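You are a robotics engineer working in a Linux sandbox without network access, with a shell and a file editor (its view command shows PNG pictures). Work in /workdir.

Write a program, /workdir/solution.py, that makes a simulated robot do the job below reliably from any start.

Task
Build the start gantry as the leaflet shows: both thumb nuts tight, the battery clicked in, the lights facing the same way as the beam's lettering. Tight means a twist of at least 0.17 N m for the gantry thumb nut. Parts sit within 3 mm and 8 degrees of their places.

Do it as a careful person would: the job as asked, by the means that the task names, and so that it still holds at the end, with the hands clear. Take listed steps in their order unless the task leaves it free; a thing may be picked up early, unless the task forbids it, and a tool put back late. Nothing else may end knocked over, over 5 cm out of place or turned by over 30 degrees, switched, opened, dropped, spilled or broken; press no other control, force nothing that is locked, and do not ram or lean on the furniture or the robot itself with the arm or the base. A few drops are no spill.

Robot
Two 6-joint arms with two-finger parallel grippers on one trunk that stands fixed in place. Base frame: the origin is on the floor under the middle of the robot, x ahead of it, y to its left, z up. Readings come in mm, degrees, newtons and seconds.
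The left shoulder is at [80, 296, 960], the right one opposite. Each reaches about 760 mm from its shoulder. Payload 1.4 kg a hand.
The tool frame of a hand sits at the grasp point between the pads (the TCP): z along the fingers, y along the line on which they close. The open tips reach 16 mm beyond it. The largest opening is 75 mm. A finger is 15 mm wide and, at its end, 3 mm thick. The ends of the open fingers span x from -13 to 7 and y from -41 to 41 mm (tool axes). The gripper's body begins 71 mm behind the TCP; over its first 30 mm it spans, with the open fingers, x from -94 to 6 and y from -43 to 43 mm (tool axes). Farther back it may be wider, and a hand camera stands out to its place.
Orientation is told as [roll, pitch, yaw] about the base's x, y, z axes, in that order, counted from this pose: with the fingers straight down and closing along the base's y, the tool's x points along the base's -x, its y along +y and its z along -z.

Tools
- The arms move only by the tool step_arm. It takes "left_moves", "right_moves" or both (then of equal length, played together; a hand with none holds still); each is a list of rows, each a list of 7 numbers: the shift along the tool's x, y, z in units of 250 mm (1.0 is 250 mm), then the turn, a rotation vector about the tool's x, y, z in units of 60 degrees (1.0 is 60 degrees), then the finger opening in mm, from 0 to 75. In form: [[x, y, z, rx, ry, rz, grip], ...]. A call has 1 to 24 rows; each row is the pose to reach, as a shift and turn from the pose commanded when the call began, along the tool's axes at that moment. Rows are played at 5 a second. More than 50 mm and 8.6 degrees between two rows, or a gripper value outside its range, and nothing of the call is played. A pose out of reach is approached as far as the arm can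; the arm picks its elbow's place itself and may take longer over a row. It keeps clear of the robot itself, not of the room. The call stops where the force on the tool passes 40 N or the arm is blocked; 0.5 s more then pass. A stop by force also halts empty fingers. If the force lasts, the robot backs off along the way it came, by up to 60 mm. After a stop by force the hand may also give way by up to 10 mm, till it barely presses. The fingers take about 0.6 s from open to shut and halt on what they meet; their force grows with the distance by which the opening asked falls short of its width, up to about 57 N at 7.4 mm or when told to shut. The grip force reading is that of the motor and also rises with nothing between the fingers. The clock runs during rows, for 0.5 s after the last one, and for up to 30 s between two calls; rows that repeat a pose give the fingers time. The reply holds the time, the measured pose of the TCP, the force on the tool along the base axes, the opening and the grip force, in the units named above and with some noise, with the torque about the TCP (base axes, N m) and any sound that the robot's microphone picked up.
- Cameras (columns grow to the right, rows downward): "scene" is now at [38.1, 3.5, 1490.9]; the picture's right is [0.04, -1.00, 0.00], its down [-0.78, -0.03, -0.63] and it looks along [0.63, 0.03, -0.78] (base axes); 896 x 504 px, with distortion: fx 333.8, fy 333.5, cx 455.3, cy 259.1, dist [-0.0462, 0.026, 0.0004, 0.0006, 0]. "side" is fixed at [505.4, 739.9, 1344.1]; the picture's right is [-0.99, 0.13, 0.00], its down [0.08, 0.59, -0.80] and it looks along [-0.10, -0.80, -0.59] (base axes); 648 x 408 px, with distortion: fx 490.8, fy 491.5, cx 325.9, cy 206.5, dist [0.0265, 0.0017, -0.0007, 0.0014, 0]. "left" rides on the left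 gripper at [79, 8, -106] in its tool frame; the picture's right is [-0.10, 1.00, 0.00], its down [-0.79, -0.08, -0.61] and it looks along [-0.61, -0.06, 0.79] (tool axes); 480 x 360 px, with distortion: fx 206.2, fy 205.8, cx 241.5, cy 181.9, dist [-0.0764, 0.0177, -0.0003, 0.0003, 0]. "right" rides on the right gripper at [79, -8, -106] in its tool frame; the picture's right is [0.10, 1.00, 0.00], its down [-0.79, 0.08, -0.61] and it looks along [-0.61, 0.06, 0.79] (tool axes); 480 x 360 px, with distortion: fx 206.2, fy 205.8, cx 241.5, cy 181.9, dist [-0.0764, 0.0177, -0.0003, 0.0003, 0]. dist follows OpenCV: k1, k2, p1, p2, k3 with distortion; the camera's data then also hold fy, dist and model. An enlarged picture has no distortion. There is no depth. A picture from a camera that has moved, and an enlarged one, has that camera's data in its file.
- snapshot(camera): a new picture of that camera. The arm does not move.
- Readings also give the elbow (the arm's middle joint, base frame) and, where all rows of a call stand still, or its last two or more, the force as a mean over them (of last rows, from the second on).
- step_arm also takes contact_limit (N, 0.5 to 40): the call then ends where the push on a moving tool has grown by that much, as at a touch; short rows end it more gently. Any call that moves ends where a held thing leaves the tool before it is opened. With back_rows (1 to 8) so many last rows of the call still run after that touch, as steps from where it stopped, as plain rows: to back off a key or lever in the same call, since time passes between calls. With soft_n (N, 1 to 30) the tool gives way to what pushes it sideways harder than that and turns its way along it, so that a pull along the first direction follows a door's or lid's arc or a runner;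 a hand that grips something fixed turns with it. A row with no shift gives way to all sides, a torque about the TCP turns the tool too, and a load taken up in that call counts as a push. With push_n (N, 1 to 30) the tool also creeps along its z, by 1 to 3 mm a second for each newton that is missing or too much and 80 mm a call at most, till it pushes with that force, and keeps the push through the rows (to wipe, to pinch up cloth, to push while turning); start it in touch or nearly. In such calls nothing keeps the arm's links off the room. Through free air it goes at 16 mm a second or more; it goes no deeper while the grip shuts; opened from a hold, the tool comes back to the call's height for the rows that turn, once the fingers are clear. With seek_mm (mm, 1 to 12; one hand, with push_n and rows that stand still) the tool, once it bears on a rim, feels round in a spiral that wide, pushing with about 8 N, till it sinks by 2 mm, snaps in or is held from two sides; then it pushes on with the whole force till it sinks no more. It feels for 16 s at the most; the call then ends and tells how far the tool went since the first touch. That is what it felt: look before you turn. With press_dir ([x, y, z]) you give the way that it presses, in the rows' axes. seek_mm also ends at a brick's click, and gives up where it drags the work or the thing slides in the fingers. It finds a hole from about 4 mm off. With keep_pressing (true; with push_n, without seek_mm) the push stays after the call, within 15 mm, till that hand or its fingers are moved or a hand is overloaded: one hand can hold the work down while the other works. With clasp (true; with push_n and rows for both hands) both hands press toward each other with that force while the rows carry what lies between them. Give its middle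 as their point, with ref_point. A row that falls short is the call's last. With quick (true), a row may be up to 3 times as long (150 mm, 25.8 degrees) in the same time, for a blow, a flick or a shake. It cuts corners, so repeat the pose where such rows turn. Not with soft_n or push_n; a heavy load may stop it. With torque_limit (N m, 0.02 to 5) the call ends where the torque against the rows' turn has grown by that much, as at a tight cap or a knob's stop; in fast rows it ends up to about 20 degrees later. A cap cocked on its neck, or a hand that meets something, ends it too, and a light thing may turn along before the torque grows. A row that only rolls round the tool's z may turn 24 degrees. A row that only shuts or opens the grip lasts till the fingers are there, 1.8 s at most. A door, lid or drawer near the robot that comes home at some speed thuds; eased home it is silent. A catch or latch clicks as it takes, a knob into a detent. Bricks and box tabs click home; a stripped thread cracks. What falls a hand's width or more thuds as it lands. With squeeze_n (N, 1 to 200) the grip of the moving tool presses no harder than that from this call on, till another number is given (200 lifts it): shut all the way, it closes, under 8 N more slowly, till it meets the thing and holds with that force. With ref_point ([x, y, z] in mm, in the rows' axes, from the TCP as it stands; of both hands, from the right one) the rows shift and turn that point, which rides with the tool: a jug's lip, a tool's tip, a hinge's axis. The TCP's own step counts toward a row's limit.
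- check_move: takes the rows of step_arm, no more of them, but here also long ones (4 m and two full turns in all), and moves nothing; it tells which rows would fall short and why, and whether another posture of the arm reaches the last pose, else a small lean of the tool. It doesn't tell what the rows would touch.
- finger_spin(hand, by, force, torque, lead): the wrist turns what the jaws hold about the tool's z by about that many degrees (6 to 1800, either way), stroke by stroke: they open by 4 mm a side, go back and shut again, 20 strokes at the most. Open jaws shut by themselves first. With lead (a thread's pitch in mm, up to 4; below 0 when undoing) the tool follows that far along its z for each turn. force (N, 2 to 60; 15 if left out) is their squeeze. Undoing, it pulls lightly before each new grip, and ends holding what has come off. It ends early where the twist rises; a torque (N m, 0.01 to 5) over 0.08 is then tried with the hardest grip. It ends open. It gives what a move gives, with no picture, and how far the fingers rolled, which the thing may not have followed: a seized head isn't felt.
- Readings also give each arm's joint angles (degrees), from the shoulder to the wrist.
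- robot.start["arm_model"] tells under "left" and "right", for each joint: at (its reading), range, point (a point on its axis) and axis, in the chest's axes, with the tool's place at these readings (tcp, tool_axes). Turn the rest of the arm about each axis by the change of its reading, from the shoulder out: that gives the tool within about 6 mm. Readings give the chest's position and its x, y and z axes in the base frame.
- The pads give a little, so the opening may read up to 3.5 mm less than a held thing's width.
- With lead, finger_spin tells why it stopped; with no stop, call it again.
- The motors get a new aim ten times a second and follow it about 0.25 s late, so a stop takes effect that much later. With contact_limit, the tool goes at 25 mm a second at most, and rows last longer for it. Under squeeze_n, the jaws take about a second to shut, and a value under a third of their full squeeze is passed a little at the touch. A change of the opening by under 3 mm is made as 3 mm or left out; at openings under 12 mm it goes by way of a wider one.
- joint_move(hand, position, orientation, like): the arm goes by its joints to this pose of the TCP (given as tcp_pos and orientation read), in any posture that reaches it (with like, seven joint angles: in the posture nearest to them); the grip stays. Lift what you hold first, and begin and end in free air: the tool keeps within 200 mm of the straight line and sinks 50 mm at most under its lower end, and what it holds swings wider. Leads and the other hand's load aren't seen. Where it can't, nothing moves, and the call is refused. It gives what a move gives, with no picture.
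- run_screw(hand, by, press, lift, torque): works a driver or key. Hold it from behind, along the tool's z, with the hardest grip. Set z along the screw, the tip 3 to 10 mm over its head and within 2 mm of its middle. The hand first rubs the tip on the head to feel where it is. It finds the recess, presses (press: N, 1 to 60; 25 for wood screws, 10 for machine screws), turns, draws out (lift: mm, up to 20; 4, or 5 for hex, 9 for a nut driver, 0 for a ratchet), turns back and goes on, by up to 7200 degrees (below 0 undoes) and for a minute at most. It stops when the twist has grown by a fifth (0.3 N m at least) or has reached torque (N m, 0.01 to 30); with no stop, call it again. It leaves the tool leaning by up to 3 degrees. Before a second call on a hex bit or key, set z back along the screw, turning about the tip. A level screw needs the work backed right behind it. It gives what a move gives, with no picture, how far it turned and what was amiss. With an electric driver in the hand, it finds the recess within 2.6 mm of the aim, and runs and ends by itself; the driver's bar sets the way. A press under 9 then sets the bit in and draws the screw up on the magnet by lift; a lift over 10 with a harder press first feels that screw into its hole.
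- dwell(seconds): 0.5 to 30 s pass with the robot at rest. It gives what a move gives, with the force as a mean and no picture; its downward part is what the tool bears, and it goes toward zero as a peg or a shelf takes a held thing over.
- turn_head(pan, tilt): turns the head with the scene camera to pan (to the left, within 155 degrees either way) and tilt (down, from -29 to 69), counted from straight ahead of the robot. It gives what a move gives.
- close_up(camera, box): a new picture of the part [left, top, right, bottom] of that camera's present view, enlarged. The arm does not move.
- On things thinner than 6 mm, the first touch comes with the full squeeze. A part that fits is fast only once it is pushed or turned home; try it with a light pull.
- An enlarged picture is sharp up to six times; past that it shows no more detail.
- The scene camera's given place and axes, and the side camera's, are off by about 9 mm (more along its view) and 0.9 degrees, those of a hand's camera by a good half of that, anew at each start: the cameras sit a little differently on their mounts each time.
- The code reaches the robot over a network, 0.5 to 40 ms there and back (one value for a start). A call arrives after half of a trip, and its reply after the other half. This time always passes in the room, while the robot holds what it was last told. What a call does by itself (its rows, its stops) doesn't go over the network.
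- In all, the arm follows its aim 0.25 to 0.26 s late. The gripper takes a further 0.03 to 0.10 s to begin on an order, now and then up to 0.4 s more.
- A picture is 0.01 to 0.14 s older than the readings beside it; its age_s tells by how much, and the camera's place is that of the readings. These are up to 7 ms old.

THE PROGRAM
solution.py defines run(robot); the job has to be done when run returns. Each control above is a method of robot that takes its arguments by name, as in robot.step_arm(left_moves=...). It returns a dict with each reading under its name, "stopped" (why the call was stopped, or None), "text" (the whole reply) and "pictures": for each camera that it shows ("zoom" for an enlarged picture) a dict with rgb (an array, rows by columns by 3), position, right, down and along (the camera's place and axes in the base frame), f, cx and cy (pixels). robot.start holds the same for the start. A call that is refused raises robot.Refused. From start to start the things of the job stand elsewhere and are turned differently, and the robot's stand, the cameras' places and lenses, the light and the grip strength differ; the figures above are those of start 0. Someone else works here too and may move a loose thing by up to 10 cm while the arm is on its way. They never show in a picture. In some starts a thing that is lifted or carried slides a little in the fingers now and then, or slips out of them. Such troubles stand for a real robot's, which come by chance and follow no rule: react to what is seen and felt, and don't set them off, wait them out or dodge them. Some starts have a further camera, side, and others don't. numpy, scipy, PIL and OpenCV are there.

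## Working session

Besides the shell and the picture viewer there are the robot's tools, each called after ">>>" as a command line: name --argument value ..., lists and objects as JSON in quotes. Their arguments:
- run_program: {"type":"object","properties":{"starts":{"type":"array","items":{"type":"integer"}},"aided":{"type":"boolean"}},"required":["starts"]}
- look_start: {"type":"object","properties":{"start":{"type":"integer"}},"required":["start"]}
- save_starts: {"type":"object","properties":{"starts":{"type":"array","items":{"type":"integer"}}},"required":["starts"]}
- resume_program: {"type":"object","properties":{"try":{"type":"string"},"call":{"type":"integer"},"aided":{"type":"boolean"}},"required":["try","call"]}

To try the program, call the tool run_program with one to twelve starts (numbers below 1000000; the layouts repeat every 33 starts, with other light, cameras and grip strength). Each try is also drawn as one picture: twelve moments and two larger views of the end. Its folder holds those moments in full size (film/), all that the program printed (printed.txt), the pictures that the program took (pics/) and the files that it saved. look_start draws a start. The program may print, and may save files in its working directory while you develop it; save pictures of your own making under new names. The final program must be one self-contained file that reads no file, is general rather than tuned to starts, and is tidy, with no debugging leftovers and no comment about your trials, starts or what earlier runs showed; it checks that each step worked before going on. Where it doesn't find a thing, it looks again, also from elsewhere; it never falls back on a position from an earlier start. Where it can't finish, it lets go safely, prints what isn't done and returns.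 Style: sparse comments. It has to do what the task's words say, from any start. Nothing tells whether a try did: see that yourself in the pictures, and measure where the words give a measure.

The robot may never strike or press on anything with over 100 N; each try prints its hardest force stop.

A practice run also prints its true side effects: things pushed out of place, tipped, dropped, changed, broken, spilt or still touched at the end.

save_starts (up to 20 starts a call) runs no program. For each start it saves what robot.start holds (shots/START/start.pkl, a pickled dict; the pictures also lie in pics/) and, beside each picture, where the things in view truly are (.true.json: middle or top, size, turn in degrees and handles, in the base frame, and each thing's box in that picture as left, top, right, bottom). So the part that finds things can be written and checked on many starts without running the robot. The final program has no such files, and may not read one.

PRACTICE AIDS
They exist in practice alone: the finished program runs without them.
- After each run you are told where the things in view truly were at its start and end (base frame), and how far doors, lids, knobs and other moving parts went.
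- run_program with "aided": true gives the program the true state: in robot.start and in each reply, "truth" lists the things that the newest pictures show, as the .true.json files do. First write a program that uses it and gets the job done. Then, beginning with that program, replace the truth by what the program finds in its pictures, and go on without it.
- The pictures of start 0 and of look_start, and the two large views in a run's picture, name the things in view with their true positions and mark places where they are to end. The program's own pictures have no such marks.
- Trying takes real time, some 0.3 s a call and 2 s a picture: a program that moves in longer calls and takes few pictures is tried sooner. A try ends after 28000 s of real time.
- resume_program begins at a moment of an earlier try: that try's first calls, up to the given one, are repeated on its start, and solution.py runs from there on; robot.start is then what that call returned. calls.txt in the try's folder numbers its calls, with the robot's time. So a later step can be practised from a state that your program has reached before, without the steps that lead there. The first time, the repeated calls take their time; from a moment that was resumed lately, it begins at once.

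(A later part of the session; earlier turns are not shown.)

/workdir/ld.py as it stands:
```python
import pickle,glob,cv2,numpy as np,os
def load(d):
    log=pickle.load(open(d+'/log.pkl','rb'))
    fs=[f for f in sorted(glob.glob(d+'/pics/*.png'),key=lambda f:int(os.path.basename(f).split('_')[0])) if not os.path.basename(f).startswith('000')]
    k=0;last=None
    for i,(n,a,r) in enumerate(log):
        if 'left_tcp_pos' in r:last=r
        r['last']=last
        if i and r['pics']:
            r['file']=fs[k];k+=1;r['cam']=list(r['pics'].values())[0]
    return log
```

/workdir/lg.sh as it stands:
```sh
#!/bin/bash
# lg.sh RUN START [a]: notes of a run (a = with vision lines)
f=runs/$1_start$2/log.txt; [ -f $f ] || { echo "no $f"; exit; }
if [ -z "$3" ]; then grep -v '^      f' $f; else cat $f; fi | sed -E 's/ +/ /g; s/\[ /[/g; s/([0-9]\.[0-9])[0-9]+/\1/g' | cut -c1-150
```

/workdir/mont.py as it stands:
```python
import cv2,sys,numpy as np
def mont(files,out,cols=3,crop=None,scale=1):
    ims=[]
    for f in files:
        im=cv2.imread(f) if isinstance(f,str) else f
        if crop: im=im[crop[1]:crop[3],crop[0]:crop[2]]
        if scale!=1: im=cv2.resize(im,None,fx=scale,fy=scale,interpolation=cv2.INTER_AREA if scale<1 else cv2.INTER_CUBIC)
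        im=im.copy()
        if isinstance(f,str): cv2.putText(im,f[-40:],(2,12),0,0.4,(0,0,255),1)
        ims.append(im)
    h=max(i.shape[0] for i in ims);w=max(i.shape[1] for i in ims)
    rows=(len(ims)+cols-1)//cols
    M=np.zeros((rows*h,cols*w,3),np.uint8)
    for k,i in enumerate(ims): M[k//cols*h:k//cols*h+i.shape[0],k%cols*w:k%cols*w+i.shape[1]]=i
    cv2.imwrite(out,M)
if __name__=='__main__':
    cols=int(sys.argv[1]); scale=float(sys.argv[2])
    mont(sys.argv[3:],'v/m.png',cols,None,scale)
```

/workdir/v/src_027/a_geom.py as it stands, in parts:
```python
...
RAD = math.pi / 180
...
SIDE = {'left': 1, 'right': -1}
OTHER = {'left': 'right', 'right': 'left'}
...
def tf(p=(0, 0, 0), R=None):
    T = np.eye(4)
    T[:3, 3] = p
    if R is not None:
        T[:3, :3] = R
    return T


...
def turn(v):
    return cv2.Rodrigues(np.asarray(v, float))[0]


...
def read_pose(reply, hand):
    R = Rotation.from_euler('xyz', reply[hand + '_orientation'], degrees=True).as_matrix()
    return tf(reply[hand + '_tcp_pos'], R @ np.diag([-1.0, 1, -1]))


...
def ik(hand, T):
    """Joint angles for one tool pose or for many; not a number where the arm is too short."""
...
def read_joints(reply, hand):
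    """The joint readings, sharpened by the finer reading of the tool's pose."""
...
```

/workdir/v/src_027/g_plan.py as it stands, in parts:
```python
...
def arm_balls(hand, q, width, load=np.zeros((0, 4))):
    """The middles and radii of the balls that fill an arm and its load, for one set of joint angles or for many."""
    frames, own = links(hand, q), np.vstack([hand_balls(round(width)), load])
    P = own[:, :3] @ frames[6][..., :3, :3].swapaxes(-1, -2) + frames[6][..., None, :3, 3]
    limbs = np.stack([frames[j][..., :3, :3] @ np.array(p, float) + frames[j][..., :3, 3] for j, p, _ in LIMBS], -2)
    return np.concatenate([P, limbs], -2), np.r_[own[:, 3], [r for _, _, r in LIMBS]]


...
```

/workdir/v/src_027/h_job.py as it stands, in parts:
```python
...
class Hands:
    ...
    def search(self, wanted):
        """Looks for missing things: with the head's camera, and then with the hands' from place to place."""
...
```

View /workdir/v/m.png

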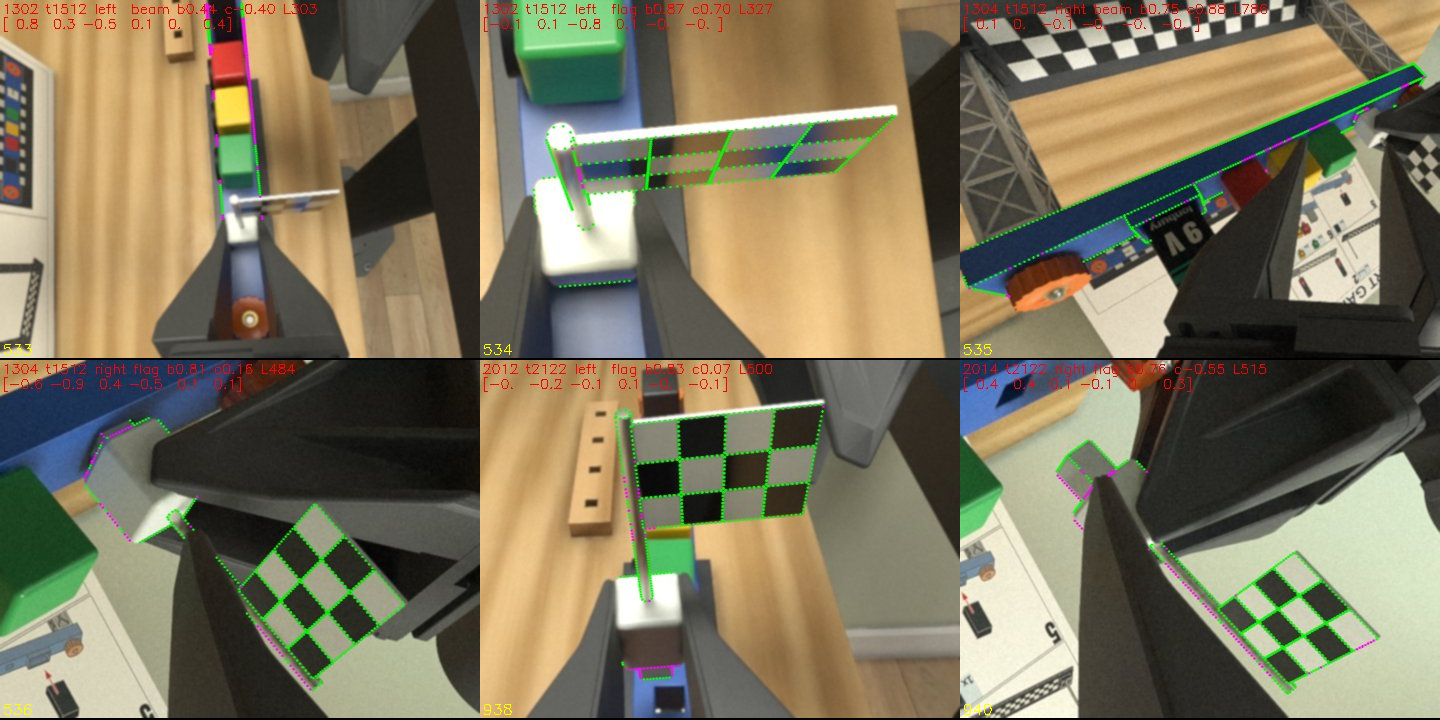

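```bash
cd /workdir; cat > t50.py <<'E'
from dev import *
import sys,re
for d in sys.argv[1:]:
  l=pickle.load(open(f'runs/{d}/log.pkl','rb'))
  aim={x:read_pose(l[0][2],x) for x in SIDE};last=l[0][2];n0=0;least=1e9;ok=True
  for i,(n,k,r) in enumerate(l[1:],1):
    if n=='joint_move' and 'refused' not in r: aim[k['hand']]=read_pose({k['hand']+'_tcp_pos':k['position'],k['hand']+'_orientation':k['orientation']},k['hand']);ok=True
    if n=='step_arm' and 'refused' not in r:
      for x in SIDE:
        if x+'_moves' in k:
            R=np.array(k[x+'_moves']);P=np.array([aim[x]@tf(y[:3]*250,turn(y[3:6]*60*RAD)) for y in R])
            def dist(T):
                A,a=arm_balls(x,ik(x,T),r[x+'_width']);B,b=arm_balls(OTHER[x],read_joints(last,OTHER[x]),r[OTHER[x]+'_width'])
                Dd=cdist(A,B)-a[:,None]-b;j=np.unravel_index(Dd.argmin(),Dd.shape);return Dd.min().round(1),j,len(a)
            if 'other arm' in r['text']:
                if ok: print(d,i,x,[dist(T)[0] for T in P],dist(P[-1]),re.search(r'\(row.*\)',r['text']).group(0))
                ok=False
            elif ok and len(k)<=2 and OTHER[x]+'_moves' not in k:
                m=min((dist(T) for T in P[::max(1,len(P)//3)]),key=lambda t:t[0])
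                if m[0]<least: least=m[0];where=(i,m)
            aim[x]=read_pose(r,x) if r['stopped'] else P[-1]
    if 'left_tcp_pos' in r: last=r
  print(d,'least fine',where)
E
python3 t50.py 027_start69 027_start72 027_start43 027_start48 027_start54 027_start44
```

```text
027_start69 877 right [np.float64(16.1), np.float64(9.7), np.float64(4.9), np.float64(4.9)] (np.float64(4.9), (np.int64(87), np.int64(61)), 88) (row 3: the arm would meet the other arm; short by 6.0 mm and 1.0 degrees)
027_start69 918 right [np.float64(15.9), np.float64(9.6), np.float64(5.1), np.float64(5.1)] (np.float64(5.1), (np.int64(87), np.int64(61)), 88) (row 3: the arm would meet the other arm; short by 7.0 mm and 1.0 degrees)
027_start69 979 right [np.float64(14.4), np.float64(7.1), np.float64(3.7), np.float64(3.7)] (np.float64(3.7), (np.int64(87), np.int64(61)), 88) (row 3: the arm would meet the other arm; short by 12.0 mm and 2.0 degrees)
027_start69 least fine (978, (np.float64(5.1), (np.int64(87), np.int64(61)), 88))
027_start72 1149 right [np.float64(7.0), np.float64(6.9), np.float64(6.8), np.float64(6.8), np.float64(6.8), np.float64(6.9), np.float64(7.0), np.float64(6.9), np.float64(6.8), np.float64(6.8), np.float64(6.8), np.float64(6.9), np.float64(7.0), np.float64(6.9), np.float64(6.8), np.float64(6.8), np.float64(6.8), np.float64(6.9), np.float64(7.0), np.float64(6.9), np.float64(6.9)] (np.float64(6.9), (np.int64(87), np.int64(58)), 88) (row 2: the arm would meet the other arm; short by 3.0 mm and 1.0 degrees)
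027_start72 least fine (1148, (np.float64(13.9), (np.int64(87), np.int64(58)), 88))
027_start43 least fine (1276, (np.float64(13.3), (np.int64(87), np.int64(61)), 88))
027_start48 least fine (1285, (np.float64(19.9), (np.int64(61), np.int64(77)), 88))
027_start54 least fine (1204, (np.float64(16.3), (np.int64(48), np.int64(65)), 88))
027_start44 least fine (580, (np.float64(27.3), (np.int64(61), np.int64(24)), 88))
```

```bash
cd /workdir; ./lg.sh 027 48 | awk '$1>=1117' | grep -vE 'seen|felt|wiggled' | cut -c1-110 | head -42; echo; ./lg.sh 027 43 | awk '$1>=380 && $1<=700' | grep -vE 'felt|wiggled' | cut -c1-110 | head -50
```

```text
 1117 [876] SAYS ['heard: snap']
 1117 [876] pressed 21 [-0.0 -1.2 -0.9 -1.5 1.1 0.2] [0.2, 1.1, 18.7]
 1123 [882] == red light: right cost 1.8 tilt 38 stop None
 1142 [896] width 22.1 of 23 force 53.6
 1151 [903] witness merit 0.8 of 15 from [-151.8 167.5 70.8]
 1160 [922] aligned 2 [0.2 0.3 13.9 -0.1 -0.8 0.5] way [0.1 0.1 ] sd [0.1 0.2 0.1 0.2 0.1 0.3]
 1162 [923] sunk [0.4 -0.3 7.2 -0.7 -1.2 0.5]
 1173 [941] aligned 1 [-0.2 0.3 14.3 -0.1 -0.7 0.0] way [0.1 0.1 ] sd [0.1 0.2 0.1 0.2 0.1 0.3]
 1174 [942] sunk [0.5 -0.4 7.8 -0.7 -1.2 0.0]
 1188 [963] aligned 1 [0.2 0.6 14.7 0.0 -0.9 0.3] way [0.1 0.1 ] sd [0.1 0.2 0.1 0.2 0.1 0.2]
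 1190 [964] sunk [0.8 -0.2 8.0 -0.6 -1.3 0.3]
 1200 [982] aligned 1 [-1.1 1.1 15.8 0.3 -0.0 -0.2] way [0.1 0.1 ] sd [0.1 0.2 0.1 0.3 0.1 0.2]
 1202 [983] sunk [-0.2 0.2 10.6 -0.2 -0.4 -0.2]
 1218 [1010] aligned 2 [-0.2 -1.2 14.5 -0.2 -0.3 0.2] way [0.1 0.1 ] sd [0.1 0.2 0.1 0.2 0.1 0.2]
 1220 [1011] sunk [-0.2 -1.4 7.1 -0.8 -0.7 0.3 ]
 1228 [1019] TROUBLE the red light did not go in
 1236 [1028] witness merit 0.8 of 10 from [-76.2 162.7 155.2 ]
 1248 [1049] aligned 2 [-0.1 0.1 14.2 -0.0 -0.0 0.3 ] way [0.1 0.1 ] sd [0.1 0.2 0.1 0.3 0.1 0.2]
 1250 [1050] sunk [0.3 -0.4 8.1 -0.5 -0.4 0.2]
 1263 [1074] aligned 2 [-0.5 0.1 15.2 0. -0.4 -0.1] way [0.1 0.1 ] sd [0.1 0.2 0.1 0.3 0.1 0.2]
 1265 [1075] sunk [0.1 -0.3 8.2 -0.6 -0.8 -0.1]
 1278 [1096] aligned 1 [0.2 0.2 15.5 0.1 -0.5 0.0] way [0.1 0.1 ] sd [0.1 0.2 0.1 0.3 0.1 0.2]
 1280 [1097] sunk [0.6 -0.5 8.2 -0.5 -1.0 0.1 ]
 1293 [1121] aligned 2 [-1.3 1.2 15.3 0.1 -0.3 0.0] way [0.1 0.1 ] sd [0.1 0.2 0.1 0.3 0.1 0.2 ]
 1294 [1122] sunk [-0.8 0.4 10.9 -0.3 -0.6 0.0]
 1306 [1141] aligned 1 [-0.1 -0.7 15.5 -0.7 -0.5 -1.0] way [0.1 0.1 ] sd [0.1 0.2 0.1 0.3 0.1 0.2 ]
 1308 [1142] sunk [0.2 -0.6 8.0 -1.2 -1.0 -1.0]
 1316 [1150] TROUBLE the red light did not go in
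 1328 [1162] put down at height 0.1 off [-3.9 -2.2 0.2 -0.3 1.0 -0.0]
 1332 [1167] == red light: right cost 1.6 tilt 15 stop None
 1348 [1180] width 22.1 of 23 force 54.6
 1353 [1186] witness merit 1.0 of 1 from [84.3 162.8 154.4]
 1365 [1205] aligned 2 [-0.1 0.5 15.1 -0.2 -0.5 0.4] way [0.1 0.1] sd [0.1 0.1 0.1 0.3 0.1 0.2 ]
 1367 [1206] sunk [0.3 -0.2 3.7 -1.2 -1.3 0.4]
 1369 [1215] pressed [0.1 -0.2 1.1 -1.3 -1.3 0.4]
 1374 [1223] seated ['right camera', 'left camera'] [-0.3 0.2 0.4 -0.0 0.0 0.5 ]
 1374 [1224] == green light: right cost 1.6 tilt 15 stop None
 1396 [1239] width 23.4 of 24 force 54.3
 1404 [1246] witness merit 0.7 of 5 from [-109.3 210. 25.2]
 1417 [1266] aligned 2 [-0.3 -0.0 14.3 0.1 -0.2 0.6] way [0.1 0.1] sd [0.1 0.1 0.1 0.1 0.1 0.1]
 1418 [1267] sunk [0.3 -0.8 3.5 -0.8 -0.9 0.5]
 1420 [1276] pressed [0.4 -0.6 0.5 -0.9 -1.1 0.5]

 381 [410] lowered [0.1 0.2 92.2 -0.0 0.2 -0.0]
 385 [415] lowered [-0.6 0.9 16.4 -0.0 0.3 -0.2]
 387 [420] lowered [0.7 -1.0 -26.1 0.0 0.1 -0.0]
 389 [425] pressed [1.5 0.2 -29.2 0.2 -0.2 0.2 ]
 395 [433] seated ['left camera', 'right camera'] [0.7 -0.0 -0.2 0.0 0.0 0.4]
 395 [434] == beam: right cost 3.4 tilt 15 stop None
 420 [451] width 25.5 of 26 force 49.7
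 426 [457] witness merit 0.9 of 44 from [-246.9 181.7 136.4]
 447 [492] aligned 3 [-0.1 0.1 34.7 -0.0 0.1 -0.0] way [0.1 0.0] sd [0.4 0.4 0.3 0.1 0.1 0.1 ]
 448 [493] sunk [0.1 -0.1 31.7 0.1 0.3 -0.0]
 453 [498] seen [-1.2 -0.0 24.7 0.4 0.8 -0.1 ]
 455 [503] lowered [-0.1 -0.0 5.7 0.4 0.4 -0.0]
 457 [508] pressed [-0.2 0.2 1.0 0.5 0.3 -0. ]
 462 [516] seated ['right camera', 'left camera'] [-0.3 -0.1 -0.1 0.5 0.0 -0.0]
 462 [517] == nut 1: left cost 2.7 tilt 30 stop None
 482 [533] width 24.4 of 25.2 force 50.1
 488 [539] witness merit 0.9 of 6 from [-184.6 -149.0 18.8]
 500 [556] aligned 1 [0. -0.2 13.0 0.4 -0.1 -0.6] way [0.1 -0.0] sd [0.2 0.1 0.1 0.2 0.3 0.6 ]
 501 [557] sunk [0.3 0.7 1.8 1.9 -0.7 -0.6]
 501 [561] seen [0.3 0.5 2.0 0.8 -0.1 -0.6]
 503 [566] pressed [0.2 0.4 2. 0.0 0.2 -0.6 ]
 510 [572] pressed [0.2 0.4 2.1 -0.4 0.4 -0.9]
 516 [578] pressed [0.2 0.4 2.1 -0.7 0.5 -1.1]
 522 [591] aligned 1 [-0.2 -0.6 13.4 0.3 0.8 0.3] way [0.1 -0.0] sd [0.2 0.1 0.1 0.2 0.3 0.6 ]
 524 [592] sunk [0.3 0.5 2.0 1.8 0.0 0.3]
 524 [596] seen [0.3 0.2 2.1 1. 0.5 0.3]
 526 [601] pressed [0.3 0.3 1.9 0.4 0.8 0.1]
 532 [607] pressed [0.3 0.4 2.0 -0.0 1.0 -0.0]
 539 [613] pressed [0.4 0.3 2.1 -0.5 0.9 -0.5]
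 550 [635] aligned 2 [-0.8 -0.4 12.9 -1.0 0.9 0.3] way [0.1 -0.0] sd [0.2 0.1 0.1 0.2 0.3 0.5]
 551 [636] sunk [-0.1 0.9 2.5 0.3 0.1 0.3]
 551 [640] seen [0.4 0.6 2.2 -0.0 0.3 0.3]
 553 [645] pressed [0.3 0.3 2.2 -0.4 0.6 0.3]
 560 [651] pressed [0.2 0.3 2.2 -0.6 0.7 0.3]
 566 [657] pressed [0.2 0.3 2.3 -0.8 0.8 0.0]
 571 [669] aligned 1 [0.6 -0.9 13.2 -0.6 0.1 0.1] way [0.1 -0.0] sd [0.2 0.1 0.1 0.2 0.3 0.5]
 572 [670] sunk [0.7 0.4 2.2 0.8 -0.3 0.0]
 572 [674] seen [0.3 0.5 2.2 0.3 0.1 -0.0]
 574 [679] pressed [0.2 0.3 2.2 -0.1 0.4 -0.0]
 581 [685] pressed [0.3 0.3 2.2 -0.5 0.6 -0.3 ]
 587 [691] pressed [0.4 0.1 2.2 -0.7 0.7 -0.7]
 594 [709] aligned 2 [-0.2 0.8 12.5 -0.8 0.9 0.5] way [0.1 -0.0] sd [0.2 0.1 0.1 0.2 0.3 0.5]
 596 [710] sunk [0.2 1.2 2.5 0.3 0.2 0.5]
 596 [714] seen [0.4 0.3 2.3 0.0 0.4 0.4]
 598 [719] pressed [0.4 0.0 2.2 -0.2 0.6 0.2]
 604 [725] pressed [0.2 0.1 2.3 -0.5 0.7 -0.6]
 611 [731] pressed [0.3 0.2 2.3 -0.7 0.9 -1.6]
 615 [734] TROUBLE the nut 1 did not go in
 626 [743] witness merit 0.7 of 3 from [-219.3 -54.7 66.7]
 638 [763] aligned 2 [-0.1 -0.0 12.4 0.3 -0.8 0.0] way [0.1 -0.0] sd [0.1 0.1 0.1 0.3 0.2 0.5]
```

```bash
cd /workdir; ./lg.sh 027 43 | awk '$1>=638 && $1<=1500' | grep -vE 'felt|wiggled|seen|stroke off' | cut -c1-100 | awk '!/ nut \[/ || ++n%4==0' | head -90
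```

```text
 638 [763] aligned 2 [-0.1 -0.0 12.4 0.3 -0.8 0.0] way [0.1 -0.0] sd [0.1 0.1 0.1 0.3 0.2 0.5]
 640 [764] sunk [0.6 0.4 1.9 1.5 -1.5 0.0]
 642 [773] pressed [0.3 -0.2 1.6 0.9 -0.4 -0.1]
 647 [781] seated ['left camera', 'right camera'] [0.2 -0.0 1.9 -0.2 1.2 0.2]
 647 [781] == screw nut 1 left stroke 241.7
 754 [828] nut [0.3 0.0 5.3] base [422.6 15.9] 92.1
 844 [864] nut [0.1 0.0 2.4] base [422.4 16.2] 92.1
 876 [877] SAYS stopped in row 12 (left hand): the torque grew by the amount asked; the commanded po
 876 [878] stopped stopped in row 12 (left hand): the torque grew by the amount a
 882 [884] width 24.1 of 25.2 force 49.9
 899 [899] twists [0. 0.1 0.2 0.2 0.2 0.2 0.2 0.3 0.3 0.3 0.3 0.3 0.3 0.3 0.3 0.4] turned 22.3
 903 [904] seated ['left camera'] [0.2 -0.0 0.9 -0.1 -1.3 -0.4]
 903 [905] == nut 2: left cost 2.7 tilt 30 stop None
 913 [915] width 24.6 of 25.2 force 49.8
 921 [921] witness merit 0.7 of 9 from [-32.5 -237.0 18.7]
 954 [965] aligned 3 [-0.4 0.0 12.2 -1.8 -0.1 0.5] way [0.0 -0.0] sd [0.5 0.5 0.3 0.2 0.3 0.8]
 955 [966] sunk [-0.1 0.0 5.6 -1.5 -0.6 0.5]
 962 [976] pressed [-0.0 0.2 0.7 -1.3 -0.4 0.6 ]
 967 [984] seated ['left camera', 'right camera'] [-0.1 -0.0 1. -0.7 0.3 1.5]
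 967 [984] == screw nut 2 right stroke 234.0
 1010 [1011] width 24.1 of 25.2 force 50.5
 1016 [1017] twists [0. 0.0 0.1 0.0 0.1 0.0 0.0] turned 13.4
 1036 [1026] nut [-2.5 -4.1 10.7] base [422.8 16.6] 92.3
 1039 [1029] width 24.4 of 25.2 force 49.6
 1046 [1035] twists [0. 0.0 0.0 0.1 0.0 0.1 0.1 ] turned 13.2
 1070 [1047] width 24.4 of 25.2 force 49.7
 1077 [1053] twists [0. 0.0 0.0 0.1 0.0 0.1 0.0] turned 13.0
 1099 [1065] width 24.4 of 25.2 force 50.1
 1106 [1071] twists [0. 0.0 0.1 0.0 0.0 0.0 0.0] turned 13.1
 1128 [1083] width 24.4 of 25.2 force 50.1
 1135 [1089] twists [0. 0.0 0.0 0.0 0.0 0.0 0.0] turned 12.5
 1154 [1098] nut [-2.3 -3.6 8.4] base [423.9 16.7 ] 92.2
 1158 [1101] width 23.8 of 25.2 force 49.9
 1160 [1103] SAYS stopped in row 3 (right hand): the held thing left the tool; the commanded pose is
 1161 [1104] TROUBLE stopped in row 3 (right hand): the held thing left the tool; the commanded pose
 1169 [1115] seated ['right camera'] [-1.0 -1.4 -2.0 0.4 -1.7 0.4 ]
 1169 [1115] == screw nut 2 right stroke 234.0
 1202 [1137] width 24.1 of 25.2 force 50.6
 1208 [1143] twists [0. 0.0 0.0 0.1 0.1 0.0 0.0] turned 13.5
 1232 [1155] width 24.6 of 25.2 force 49.8
 1239 [1161] twists [0. 0.1 0.1 0.0 0.1 0.1 0.0] turned 13.1
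 1262 [1172] width 23.8 of 25.2 force 49.8
 1268 [1178] twists [0. 0.1 0.0 0.0 0.0 0.1 0.0] turned 14.0
 1276 [1181] SAYS stopped in row 14 (right hand): the torque grew by the amount asked; the commanded
 1276 [1182] stopped stopped in row 14 (right hand): the torque grew by the amount 
 1282 [1186] nut [-1.8 -3.1 5.3] base [421.9 16.3 ] 92.2
 1285 [1189] width 24.4 of 25.2 force 49.7
 1301 [1203] twists [0. 0.2 0.2 0.3 0.3 0.2 0.3 0.3 0.3 0.3 0.3 0.4 0.3 0.4 0.4] turned 17.2
 1305 [1208] seated ['right camera'] [0.3 -0.1 0.7 0.6 -2.2 0.3]
 1305 [1209] == battery: left cost 5.5 tilt 39 stop [380. -260. 740.]
 1325 [1224] width 25.2 of 26.0 force 49.8
 1342 [1236] put down at height 1.0 off [-0.0 5.3 1.1 0.9 0.6 0.3 ]
 1346 [1241] == battery: right cost 1.5 tilt 15 stop None
 1366 [1255] width 25.5 of 26.0 force 49.9
 1373 [1261] witness merit 0.9 of 12 from [43.1 227.3 54.2]
 1383 [1275] aligned 1 [-0.0 -0.2 9.4 -0.1 0.2 -0.1] way [0.1 0.0] sd [0.1 0.1 0.1 0.1 0.2 0.1]
 1384 [1276] sunk [0.1 0.2 6.6 0.1 0.4 -0.0]
 1395 [1294] aligned 1 [-0.0 -0.1 10.2 -0.2 0.2 -0.1] way [0.1 0.0] sd [0.1 0.1 0.1 0.1 0.2 0.1]
 1397 [1295] sunk [-0.2 0.2 7.0 0.0 0.5 -0.0]
 1406 [1312] aligned 1 [-0.4 -0.0 9.6 -0.2 0.2 0.4 ] way [0.1 0.0] sd [0.1 0.1 0.1 0.1 0.2 0.1]
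 1408 [1313] sunk [-0.6 0.2 7.2 0.0 0.4 0.4 ]
 1423 [1340] aligned 2 [1.1 -0.8 9.6 -0.3 -0.1 0.0] way [0.1 0.0] sd [0.1 0.1 0.1 0.1 0.2 0.1]
 1425 [1341] sunk [-0.1 0.2 6.8 0.0 0.3 0.1]
 1442 [1369] aligned 2 [0.1 1.1 9.3 -0.1 0.0 -0.0] way [0.1 0.0] sd [0.1 0.1 0.1 0.1 0.2 0.1]
 1443 [1370] sunk [-0.0 0.7 6.6 0.0 0.2 -0.1 ]
 1452 [1378] TROUBLE the battery did not go in
 1461 [1387] witness merit 0.9 of 16 from [14.1 227.6 64.7]
 1480 [1414] aligned 2 [0.0 -0.3 10.2 0.2 0.2 -0.4] way [0.1 0.0] sd [0.1 0.1 0.1 0.1 0.2 0.1]
 1481 [1415] sunk [-0.2 0.3 6.7 0.6 0.4 -0.4]
 1488 [1421] pressed 9 [-0.7 0.5 5.9 1.2 0.6 -0.5] [-0.5, -0.2, 5.6]
 1489 [1422] pressed 12 [-0.5 0.7 4.4 1.3 0.7 -0.5] [-1.1, -0.5, 9.0]
 1490 [1423] pressed 15 [-0.6 1.2 3.1 1.4 0.8 -0.4] [1.3, 0.5, 14.5]
 1492 [1424] SAYS ['heard: snap']
 1492 [1424] pressed 18 [-0.1 2.1 -0.5 1.9 1.0 -0.3] [-1.4, -1.4, 14.6]
 1498 [1430] == red light: right cost 1.6 tilt 38 stop None
```

```bash
cd /workdir; cat src/f_eyes.py
```

```text
# ---------------------------------------------------------------- the things

UPRIGHT, OVER = np.eye(3), rx(math.pi)
FACE_UP, FACE_DOWN, LEFT_DOWN, RIGHT_DOWN = (r(a * RAD) for r, a in ((rx, -90), (rx, 90), (ry, -90), (ry, 90)))
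ANY_FACE = [(R, 360) for R in (UPRIGHT, FACE_UP, FACE_DOWN, LEFT_DOWN, RIGHT_DOWN, OVER)]


def spins(n):
    return np.array([tf(R=rz(2 * math.pi * k / n)) for k in range(n)])


class Thing:
    """A shape with what is needed to find it and to handle it.

    Its colour shows along a spine of some girth. `rests` pairs each tilt in which it can lie with the turn that
    repeats it, `tippy` is the cost of putting it down so, and `twins` are the turns that leave it looking the same.
    A pinch is an axis, two corners 1 mm inside the block that the fingers take, and the points to take it at;
    without points it is taken as low as the table allows.
    """

    def __init__(self, shape, colour, spine, girth, rests, pinches=(), twins=spins(1), tippy=(0,) * 6):
        self.shape, self.colour, self.girth, self.rests = shape, colour, girth, rests
        self.pinches, self.twins, self.tippy = pinches, twins, tippy
        self.spine = np.atleast_2d(np.array(spine, float))


def nearest_twin(thing, T, wanted):
    """The symmetry by which a pose comes nearest to another."""
    return max(thing.twins, key=lambda S: np.trace(wanted[:3, :3].T @ T[:3, :3] @ S[:3, :3]))


def all_things():
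    def along(a, b, n=8):
        return np.linspace(a, b, n)

    never = np.inf
    things = {
        'leaflet': Thing(leaflet_shape(), WHITE, along((-210, 0, 0), (210, 0, 0)), 10, [(rz(-110 * RAD), 40)]),
        'base': Thing(base_shape(), CHEQUER, along((-90, 0, 5), (90, 0, 5)), 18, [(UPRIGHT, 180)], twins=spins(2)),
        'beam': Thing(beam_shape(), BLUE, along((-130, 0, 10), (130, 0, 10)), 12, ANY_FACE[:3] + ANY_FACE[5:],
                      [(axis, (-50, -12, 1), (50, 12, 15), [(x, 0, 8)]) for axis, x in ((1, -2), (2, -13))],
                      tippy=(0, 0, 0, never)),
        'rack': Thing(rack_shape(), SHADE, along((-78, 0, 16), (78, 0, 16), 4), 5, [(rz(60 * RAD), 60)], twins=spins(2)),
        'battery': Thing(battery_shape(), DARK, (0, 0, 23), 12,
                         [(FACE_UP, 360), (LEFT_DOWN, 360), (UPRIGHT, 180), (OVER, 180)],
                         [(axis, (-12, -7.5, 1), (12, 7.5, 45), points) for axis, points in enumerate((
                             [(0, 0, 23), (0, -4, 27), (0, 4, 27), (0, 0, 36)], [(0, 0, 23), (0, 0, 36)],
                             [(0, 0, 23), (0, -4, 23), (0, 4, 23)]))],
                         spins(2), (0, 0.5, 0.2, never)),
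        'flag': Thing(flag_shape(), WHITE, (0, 0, 22), 8, ANY_FACE[:4],
                      [(axis, (-8, -8, 13), (8, 8, 33), [(0, 0, 23), (0, 0, 28)] + edge)
                       for axis, edge in enumerate(([(0, y, 30) for y in (-5, -3, 3, 5)], []))],
                      tippy=(never, 0, 0, never))}
    for name, colour in (('red', RED), ('yellow', YELLOW), ('green', GREEN)):
        things[name + ' light'] = Thing(light_shape(colour), colour, (0, 0, 26), 11, ANY_FACE,
                                        [(0, (-11, -9, 13), (11, 9, 39), [(0, 0, 29), (0, 0, 20)]),
                                         (1, (-9, -12, 17), (9, 9, 37), [(0, -1.5, 29)])], tippy=(1, 0, 0.3, 0, 0, 0))
    for number in '12':
        things['tower ' + number] = Thing(
            tower_shape(), GREY, along((0, 0, 10), (0, 0, 110)), 11, [(UPRIGHT, 90), (LEFT_DOWN, 180)],
            [(1, (-12, -11, 0), (12, 11, 120), [(0, 0, 108), (0, 0, 92), (0, 0, 70)])],
            np.vstack([spins(4), spins(4) @ tf((0, 0, TOWER), OVER)]), (0, never))
    for number in '12':
        things['nut ' + number] = Thing(nut_shape(), ORANGE, (0, 0, 8), 10, [(UPRIGHT, 1), (FACE_UP, 180)],
                                        [(1, (-4, -11.6, 0), (4, 11.6, 12), [])], spins(24), (0, never))
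    return things


# ---------------------------------------------------------------- looking

MOUNT = np.array([79.5, 7.75, -106.35])
SCENE = 'scene camera'
SURPRISING = 25
CHEQUER_REPEATS = 14 * np.array([(2, 0, 0), (-2, 0, 0), (1, 1, 0), (1, -1, 0), (-1, 1, 0), (-1, -1, 0)])
hand_model = functools.lru_cache(8)(lambda halves: hand_shape(halves / 2))


class Eyes:
    """Takes pictures, and brings the belief in line with what they show."""

    def __init__(self, robot, belief, arms, things):
        self.robot, self.belief, self.arms, self.things = robot, belief, arms, things
        self.known, self.phantoms, self.wood, self.surprise = [], [], (195, 158, 104), 0.0
        self.lenses = {name + ' camera': picture for name, picture in robot.start['pictures'].items()}
        for hand in SIDE:
            M = inv(read_pose(robot.start, hand)) @ camera_pose(self.lenses[hand + ' camera'])
            belief.put(hand + ' camera', hand, tf(MOUNT * (1, SIDE[hand], 1), M[:3, :3]), variance((4.5, 3, 5.5), 0.45))

    def face_table(self):
        self.robot.turn_head(pan=0, tilt=56)
        picture = self.robot.snapshot(camera='scene')['pictures']['scene']
        self.belief.put(SCENE, 'robot', camera_pose(picture), variance(8, 0.8))

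    def shape(self, name):
        return hand_model(round(2 * self.arms[name].width)) if name in SIDE else self.things[name].shape

    def corners(self, name):
        return apply(self.belief.pose(name), self.shape(name).corners)

    def picture(self, camera, points=None, margin=0.0):
        """An enlarged picture that holds these points and `margin` mm round them; without points, the whole view."""
        lens, C = self.lenses[camera], self.belief.pose(camera)
        size = np.array(lens['rgb'].shape[1::-1])
        low, high = np.zeros(2), size
        if points is not None:
            c = apply(inv(C), np.atleast_2d(points))
            depth = np.maximum(c[:, 2:], 20)
            xy = c[:, :2] / depth
            r2 = np.minimum((xy ** 2).sum(1, keepdims=True), 2.5)
            k1, k2 = lens.get('dist', (0, 0))[:2]
            uv = xy * (1 + k1 * r2 + k2 * r2 ** 2) * lens['f'] + (lens['cx'], lens['cy'])
            pad = margin * lens['f'] / depth
            low, high = np.clip((uv - pad).min(0), 0, size), np.clip((uv + pad).max(0), 0, size)
        half = size / 2 * np.clip(((high - low) / size).max(), 1 / 6, 1)
        middle = np.clip((low + high) / 2, half, size - half)
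        box = [int(v) for v in np.r_[middle - half, middle + half]]
        view = View(self.robot.close_up(camera=camera.split()[0], box=box)['pictures']['zoom'], C, self.wood)
        view.camera, self.wood = camera, view.wood
        return view

    def blockers(self, view, name, centre, reach):
        """What may stand between the camera and a ball."""
        eye, found = view.pose[:3, 3], []
        way, distance = unit(centre - eye), np.linalg.norm(centre - eye)
        for other in self.known + list(SIDE):
            if other == name:
                continue
            parts = [(self.shape(other), self.belief.pose(other))]
            if other in SIDE and not view.camera.startswith(other):
                parts.append((Balls(other, self.arms[other].q, self.arms[other].width), tf()))
            for shape, T in parts:
                d = apply(T, shape.centre) - eye
                t = np.clip(d @ way, 0, distance)
                if np.linalg.norm(d - t * way) < shape.reach + reach * t / distance:
                    found.append((shape, T))
        return found

    def spread(self, camera, name):
        """By how many millimetres the thing's outline may be off across the view."""
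        T, shape = self.belief.pose(name), self.shape(name)
        cov, eye = self.belief.doubt(camera, name), self.belief.pose(camera)[:3, 3]
        worst = 0.0
        for p in apply(T, shape.centre + 0.5 * np.diag(np.ptp(shape.corners, axis=0))) if name not in SIDE else [T[:3, 3]]:
            way = unit(p - eye)
            A = (np.eye(3) - np.outer(way, way)) @ lever(p - T[:3, 3])[:3]
            worst = max(worst, np.linalg.eigvalsh(A @ cov @ A.T)[-1])
        return math.sqrt(worst)

    def measure(self, views, name, more=0.0, start=None):
        """Fits a known thing in the pictures: True if it is there, False if it isn't, None if it is out of sight.

        `more` asks for so much more of its edges to show."""
        camera, shape, T = views[0].camera, self.shape(name), self.belief.pose(name)
        for view in views:
            view.pose = self.belief.pose(camera)
        blockers = self.blockers(views[0], name, apply(T, shape.centre), shape.reach + 20)
        if probes(views[0], shape, T, blockers, 3)[1].clip(0).sum() < 60:
            return None
        best = track(views, shape, T, self.belief.doubt(camera, name), self.spread(camera, name), blockers, start)
        if best.length < 25:
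            return None
        self.trace(views, name, best, blockers)  #D
        (colour,), area = match(views[0], shape, best.pose, blockers=blockers, surround=False)
        least = max(self.least(name) + more, 0.68 * (self.weigh(camera, name, best)[1] > SURPRISING))
        if best.backed + 0.3 * min(colour / (area + 10), 0) < least:
            return False
        self.accept(camera, name, best)
        return True

    @staticmethod
    def least(name):
        """The share of its edges that a thing has to show; the base's chequer shows many in a wrong place too."""
        return {'base': 0.66, 'nut': 0.48, 'battery': 0.48}.get(name.split()[0], 0.54)

    def pursue(self, views, name, cov, about=(0, 0, 0)):
        """Measures a thing, and where it isn't as believed, allows for a move of that covariance."""
        found = self.measure(views, name)
        if found is False:
            before = self.belief.copy()
            self.belief.loosen(name, cov, about)
            found = self.measure(views, name, 0.03)
            if not found:
                self.belief.restore(before)
        return found

    def gone(self, view, name):
        """Whether a picture shows the thing's place, without the thing."""
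        shape, T = self.shape(name), self.belief.pose(name)
        view.pose, centre = self.belief.pose(view.camera), apply(T, shape.centre)
        blockers = self.blockers(view, name, centre, shape.reach + 10)
        uv, area, _ = probes(view, shape, T)
        distance = np.linalg.norm(centre - view.pose[:3, 3])
        if not view.holds(uv, 8).all() or distance > 2.2 * view.f or centre[2] > view.pose[2, 3] - 0.4 * distance:
            return False
        T = slide(view, shape, T, 3 + 3 * self.spread(view.camera, name), blockers)
        (score,), seen = match(view, shape, T, blockers=blockers, surround=False)
        return seen > 0.7 * area.clip(0).sum() and score < -0.3 * seen

    def weigh(self, camera, name, seen):
        """The noise of a sighting, and by how many variances it is off the belief."""
        noise = np.linalg.inv(seen.information + np.linalg.inv(variance(1e3, 1e3))) + variance(0.1, 0.06)
        if name != 'table':
            shape = self.shape(name)
            sight = apply(seen.pose, shape.centre) - self.belief.pose(camera)[:3, 3]
            noise[:3, :3] += np.outer(sight, sight) * (3.5 * shape.rough ** 2 / shape.reach) ** 2
        off = gap(seen.pose, self.belief.pose(name))
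        return noise, off @ np.linalg.solve(self.belief.doubt(camera, name) + noise, off)

    def accept(self, camera, name, seen):
        C = self.belief.pose(camera)
        noise, self.surprise = self.weigh(camera, name, seen)
        if self.surprise > SURPRISING:
            noise = noise + self.belief.excuse(camera, name, gap(seen.pose, self.belief.pose(name)))
        self.belief.observe(camera, name, inv(C) @ seen.pose, np.linalg.inv(axes(C).T @ noise @ axes(C)))

    def check_fingers(self, hand):
        view = self.picture(hand + ' camera', [apply(self.belief.pose(hand), (0, y, z))
                                               for y in (-40, 40) for z in (-40, 16)], 10)
        return self.measure([view], hand)

    def overview(self):
        return self.picture(SCENE, [(x, y, TABLE) for x in (170, 850) for y in (-620, 560)])

    def find_table(self, view):
        """Finds the table by its far edge and right end, and the leaflet by the notch that it makes in that edge."""
        grid = np.stack(np.meshgrid(np.arange(200, 1000, 4.0), np.arange(-800, 600, 4.0)), -1)
        uv = view.project(lifted(grid.reshape(-1, 2), TABLE))[0].reshape(grid.shape)
        wood = cv2.morphologyEx((sample(view.colour(WOOD), uv) * view.holds(uv) > 0.5).astype(np.uint8),
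                                cv2.MORPH_OPEN, np.ones((5, 5)))
        labels = cv2.connectedComponents(wood)[1]
        top = labels == np.bincount(labels[labels > 0], minlength=2)[1:].argmax() + 1
        if top.sum() < 4000:
            raise Trouble('the table was not seen')
        edge = np.array([row[on][-1] for row, on in zip(grid, top) if on.any()])
        R = max((rz(a * RAD)[:2, :2] for a in np.arange(-15, 15.1, 0.5)),
                key=lambda R: np.exp(-abs(edge @ R[:, 0] - np.percentile(edge @ R[:, 0], 88)) / 5).sum())
        corner = R @ (np.percentile(edge @ R[:, 0], 88), np.percentile(grid[top] @ R[:, 1], 0.3))
        T = tf(np.r_[corner, TABLE], rz(heading(R)))
        seen = fit([view], table_shape(), T, np.linalg.inv(variance((15, 15, 4), (0.4, 0.4, 2))), (), 16)
        self.trace([view], 'table', seen, ())  #D
        self.belief.put('table', None, T, variance((40, 40, 0.1), (0.01, 0.01, 10)))
        self.accept(SCENE, 'table', seen._replace(information=np.linalg.inv(variance((4, 4, 8), (2, 2, 0.5)))))
        depth, along = ((edge - corner) @ R).T
        notch = (depth < -70) & (depth > -300) & (along > 60) & (along < TABLE_WIDTH - 60)
        if notch.sum() > 40:
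            self.find(view, 'leaflet', [np.r_[np.median(edge[notch], axis=0), TABLE]])

    def on_table(self, points, margin):
        x, y, _ = apply(inv(self.belief.pose('table')), points).T
        return (x < -margin) & (x > margin - TABLE_DEPTH) & (y > margin) & (y < TABLE_WIDTH - margin)

    def suspects(self, view, name, count):
        """The spots on the table where a picture shows the thing's colour, and no known thing accounts for it."""
        thing, free = self.things[name], np.ones(view.size[::-1], np.float32)
        for other in self.known:
            for block, half in self.shape(other).blocks if other != name else ():
                uv, depth = view.project(apply(self.belief.pose(other) @ block, (half + 1.5) * CUBE))
                if depth.min() > 20:
                    cv2.fillConvexPoly(free, cv2.convexHull(uv.astype(np.int32)), 0.4 * (other[:-1] == name[:-1]))
        heat = view.colour(thing.colour) * free
        heat = view.blurred(heat, 0.6 * thing.girth) - 1.5 * view.blurred(heat, 2.2 * thing.girth)
        heat *= np.minimum(4 * view.blurred(view.colour(WOOD), 3 * thing.girth), 1)
        for hand, arm in self.arms.items():
            P, radii = arm_balls(hand, arm.q, arm.width)
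            radii = radii + 3 + 2 * math.sqrt(np.trace(self.belief.doubt(view.camera, hand)[:3, :3]) / 3)
            for (u, v), depth, radius in zip(*view.project(P), radii):
                if depth > 2 * radius + 20:
                    cv2.circle(heat, (int(u), int(v)), int(radius * view.f / depth), 0, -1)
        step = min(8, thing.girth)
        grid = lifted(np.stack(np.meshgrid(np.arange(150, 900, step), np.arange(-650, 620, step)), -1).reshape(-1, 2), 0)
        grid = grid[self.on_table(grid, 0)]
        reach = np.linalg.norm(thing.spine[-1] - thing.spine[0]) / 2
        best, spots = np.zeros(len(grid)), grid.copy()
        for R, period in thing.rests[:2 if thing.colour == GREY else 1]:
            level = reach > 0 and abs((R @ unit(thing.spine[-1] - thing.spine[0]))[2]) < 0.5
            span = min(period, 180) * RAD
            for yaw in np.linspace(0, span, math.ceil(span * reach / thing.girth * 1.5) if level else 1, endpoint=False):
                spine = apply(resting(thing.shape, rz(yaw) @ R, (0, 0)), thing.spine)
                uv = view.project((grid[:, None] + spine).reshape(-1, 3))[0].reshape(len(grid), -1, 2)
                score = np.sqrt((sample(heat, uv.swapaxes(0, 1)).T * view.holds(uv)).clip(0)).mean(1) ** 2
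                spots[score > best] = grid[score > best] + spine.mean(0)
                best = np.maximum(best, score)
        for other in self.known:
            if other != name and other[:-1] == name[:-1]:
                best[np.linalg.norm((spots - self.corners(other).mean(0))[:, :2], axis=1) < 24] = 0
        for other, point in self.phantoms:
            if other[:-1] == name[:-1] and view.camera == SCENE:
                best[np.linalg.norm((spots - point)[:, :2], axis=1) < 20] *= 0.1
        found = []
        while len(found) < count and best.max() > 0.03:
            found.append(spots[best.argmax()].copy())
            best[np.linalg.norm((spots - found[-1])[:, :2], axis=1) < 30 + 0.4 * reach] = 0
        return found

    def identify(self, view, name, point, span, believed=None):
        """The best fit of a thing that rests on the table near a point; its usual and its believed pose count more."""
        thing = self.things[name]
        blockers = self.blockers(view, name, point, thing.shape.reach + span)
        starts = guesses(view, thing.shape, thing.rests, thing.spine.mean(0), point, span, blockers, min(8, 2 * len(thing.rests)))
        tried = [self.examine(view, name, T, span, blockers) for T in starts + [believed] * (believed is not None)]

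        def merit(f):
            usual = ((f.pose @ thing.twins)[:, 2, :3] @ thing.rests[0][0][2]).max() > 0.9
            return f.score + (usual + 1.6 * (believed is not None and f is tried[-1])) * (4 + 0.05 * f.length)

        if thing.colour == CHEQUER:
            best = max(tried, key=merit).pose
            tried = [self.examine(view, name, best @ tf(shift), 20, blockers) for shift in CHEQUER_REPEATS] + tried
        best = max(tried, key=merit)
        self.trace([view], name, best, blockers, tried)  #D
        return best

    def examine(self, view, name, T, span, blockers):
        shape = self.shape(name)
        T = slide(view, shape, T, span / 5, blockers, level=True)
        prior = np.linalg.inv(variance((10, 10, 1.2), (1, 1, 12)))
        return fit([view], shape, T, prior, blockers, 1.5 + shape.reach / 60)

    def find(self, view, name, points=None):
        """Searches a picture for a thing that rests on the table, and looks closer at what may be it."""
        thing, found = self.things[name], []
        view.pose = self.belief.pose(view.camera)
        span = 12 + 0.2 * thing.shape.reach
        for point in points or self.suspects(view, name, 4):
            close = self.picture(view.camera, point, span + (1.1 if len(thing.spine) > 1 else 1.5) * thing.shape.reach)
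            found.append(self.identify(close, name, point, span))
            if found[-1].backed > 0.7 and found[-1].coloured > 0.3 and found[-1].length > 60:
                break
        found = [f for f in found if f.backed > max(self.least(name), 0.55) and f.coloured > 0 and f.length > 55
                 and self.on_table(apply(f.pose, thing.shape.centre), 0)]
        if found:
            seen = max(found, key=lambda f: f.score)
            if name in self.belief.local:
                seen = seen._replace(pose=seen.pose @ nearest_twin(thing, seen.pose, self.belief.pose(name)))
            self.lay(view.camera, name, seen)
        return bool(found)

    def lay(self, camera, name, seen):
        """Starts afresh with a thing that was seen resting on the table."""
        self.belief.put(name, None, seen.pose, np.zeros((6, 6)))
        self.lay_as_is(name, 40, 30)
        self.accept(camera, name, seen)
        if name not in self.known:
            self.known.append(name)

    def lay_as_is(self, name, shift=3, yaw=5):
        shape, T = self.shape(name), self.belief.pose(name)
        R = max((R for R, _ in self.things[name].rests), key=lambda R: max(R[2] @ (T @ S)[2, :3] for S in self.things[name].twins))
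        T = T @ max(self.things[name].twins[::-1], key=lambda S: round(R[2] @ (T @ S)[2, :3], 3) + 1e-4 * np.trace(S))
        self.belief.put(name, None, resting(shape, rz(heading(T[:3, :3] @ R.T)) @ R, apply(T, shape.centre)), np.zeros((6, 6)))
        lying = R[2, 2] < 0.9
        self.belief.loosen(name, variance((shift, shift, 0.3 + 0.3 * lying), (0.2 + lying, 0.2 + lying, yaw)), shape.centre)

    def trace(self, *a): pass  #D
```

```bash
cd /workdir; ./lg.sh 027 64 a | grep -E 'base|TROUBLE|afresh' | cut -c1-110 | head -40; for r in 026 027; do for d in runs/${r}_start*; do ./lg.sh $r ${d##*start} | grep -B1 '== screw' | grep seated | sed -E 's/.*\] \[/[/' | awk '{printf "%s ", $3}'; done; done
```

```text
 f003 9 t8 scene base b0.8 c0.7 L2610 [0. 0. 0. 0. 0. 0.] id
 f022 30 t25 left base b0.8 c0.5 L2357 [-4.9 20.1 -19.8 1.2 3.7 -0.3]
 f024 35 t37 left base b0.8 c0.7 L2376 [2.8 -0.5 3.7 -0.8 -0.1 0.3]
 f026 39 t41 left base b0.8 c0.6 L1824 [-4.3 2.2 0.6 0.1 0.8 -0.6]
 f028 45 t51 right base b0.8 c0.6 L2512 [-22.8 -3.8 -19.4 0.4 5.9 -2. ]
 f030 50 t59 right base b0.8 c0.7 L2323 [4.4 -0.1 4. 0.4 -0.3 -0.5]
 f032 54 t64 right base b0.8 c0.7 L2215 [-0.6 -1.1 2.2 0. 0. 0.3]
 f033 57 t69 scene base b0.8 c0.8 L2611 [-2.7 -0.4 12.5 -0.4 -0.3 0.1]
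 69 [57] TROUBLE the cameras do not agree on the base
 f036 66 t72 scene base b0.8 c0.7 L2610 [0. 0. 0. 0. 0. 0.] id
 f055 87 t89 left base b0.8 c0.6 L2340 [-5.3 20.2 -19.8 1.2 3.8 -0.3]
 f057 92 t97 left base b0.8 c0.8 L2059 [-0.6 1.8 2.7 0.3 -0.2 -0.2]
 f059 96 t101 left base b0.8 c0.7 L1779 [1.7 -2. 3.5 -0.9 -0.4 -0.2]
 f061 102 t111 right base b0.8 c0.6 L2497 [-20.6 -7.7 -18. 0.1 5.6 -2.4]
 f063 107 t119 right base b0.8 c0.6 L1939 [0.9 -0.7 3.6 -0.3 0.3 0.1]
 f065 112 t126 right base b0.8 c0.8 L2288 [-2. 1.6 -0.3 0.4 0.3 0.3]
 f066 115 t131 scene base b0.8 c0.8 L2611 [-2.6 -0.4 12.4 -0.3 -0. 0.1]
 131 [115] TROUBLE the cameras do not agree on the base
 f069 124 t134 scene base b0.8 c0.7 L2610 [0. 0. 0. 0. 0. 0.] id
 f088 145 t150 left base b0.8 c0.6 L2341 [-5.1 20.6 -19.6 1.3 3.6 -0.2]
 f090 150 t158 left base b0.8 c0.8 L2035 [-1. 1.6 2.6 0.3 -0.1 -0.2]
 f092 154 t162 left base b0.8 c0.7 L1804 [1.8 -1.1 2.7 -0.9 -0.3 -0.1]
 f094 160 t173 right base b0.8 c0.6 L2500 [-22.1 -6.3 -18.1 0.2 6.1 -2. ]
 f096 165 t180 right base b0.8 c0.6 L1961 [2.6 -0.4 4. -0.3 -0.3 -0.2]
 f098 170 t187 right base b0.8 c0.8 L2283 [-2.1 1.2 -0.4 0.3 0.1 0.4]
 f099 173 t192 scene base b0.8 c0.8 L2611 [-2.7 -0.4 12.5 -0.3 -0.1 0.1]
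 192 [173] TROUBLE the cameras do not agree on the base
 f102 182 t196 scene base b0.8 c0.7 L2610 [0. 0. 0. 0. 0. 0.] id
 f121 203 t211 left base b0.8 c0.6 L2342 [-5.2 20.6 -19.7 1.3 3.7 -0.2]
 f123 208 t224 left base b0.8 c0.7 L2399 [2.3 -1.3 3.3 -0.8 -0.1 0.1]
 f125 212 t228 left base b0.8 c0.6 L1828 [-3.8 2.4 1.6 0.2 0.7 -0.6]
 f127 218 t238 right base b0.8 c0.6 L2505 [-20.8 -5.5 -18.7 0.3 5.6 -2.4]
 f129 223 t245 right base b0.8 c0.6 L1956 [0.8 -1.4 4.2 -0.3 0.1 0. ]
 f131 228 t253 right base b0.8 c0.8 L2279 [-2.3 1.5 -0.8 0.3 0.3 0.4]
 f132 231 t258 scene base b0.8 c0.8 L2611 [-2.7 -0.4 12.5 -0.3 -0.2 0.1]
 258 [231] TROUBLE the cameras do not agree on the base
 f135 240 t261 scene base b0.8 c0.7 L2610 [0. 0. 0. 0. 0. 0.] id
 f154 261 t275 left base b0.7 c0.6 L2366 [-5.9 19.4 -19.9 1.2 3.7 -0.4]
 f156 266 t288 left base b0.8 c0.7 L2396 [3.2 0.2 3.6 -0.8 -0.1 0.4]
 f158 270 t293 left base b0.8 c0.6 L1852 [-4.4 2.5 0.3 0.1 0.8 -0.5]
1.3 1.7 1.0 1.6 1.1 1.7 0.6 1.0 1.9 1. -2.0 0.9 1.1 1.6 1.5 1.0 1.4 1.4 0.7 0.7 2.1 
```

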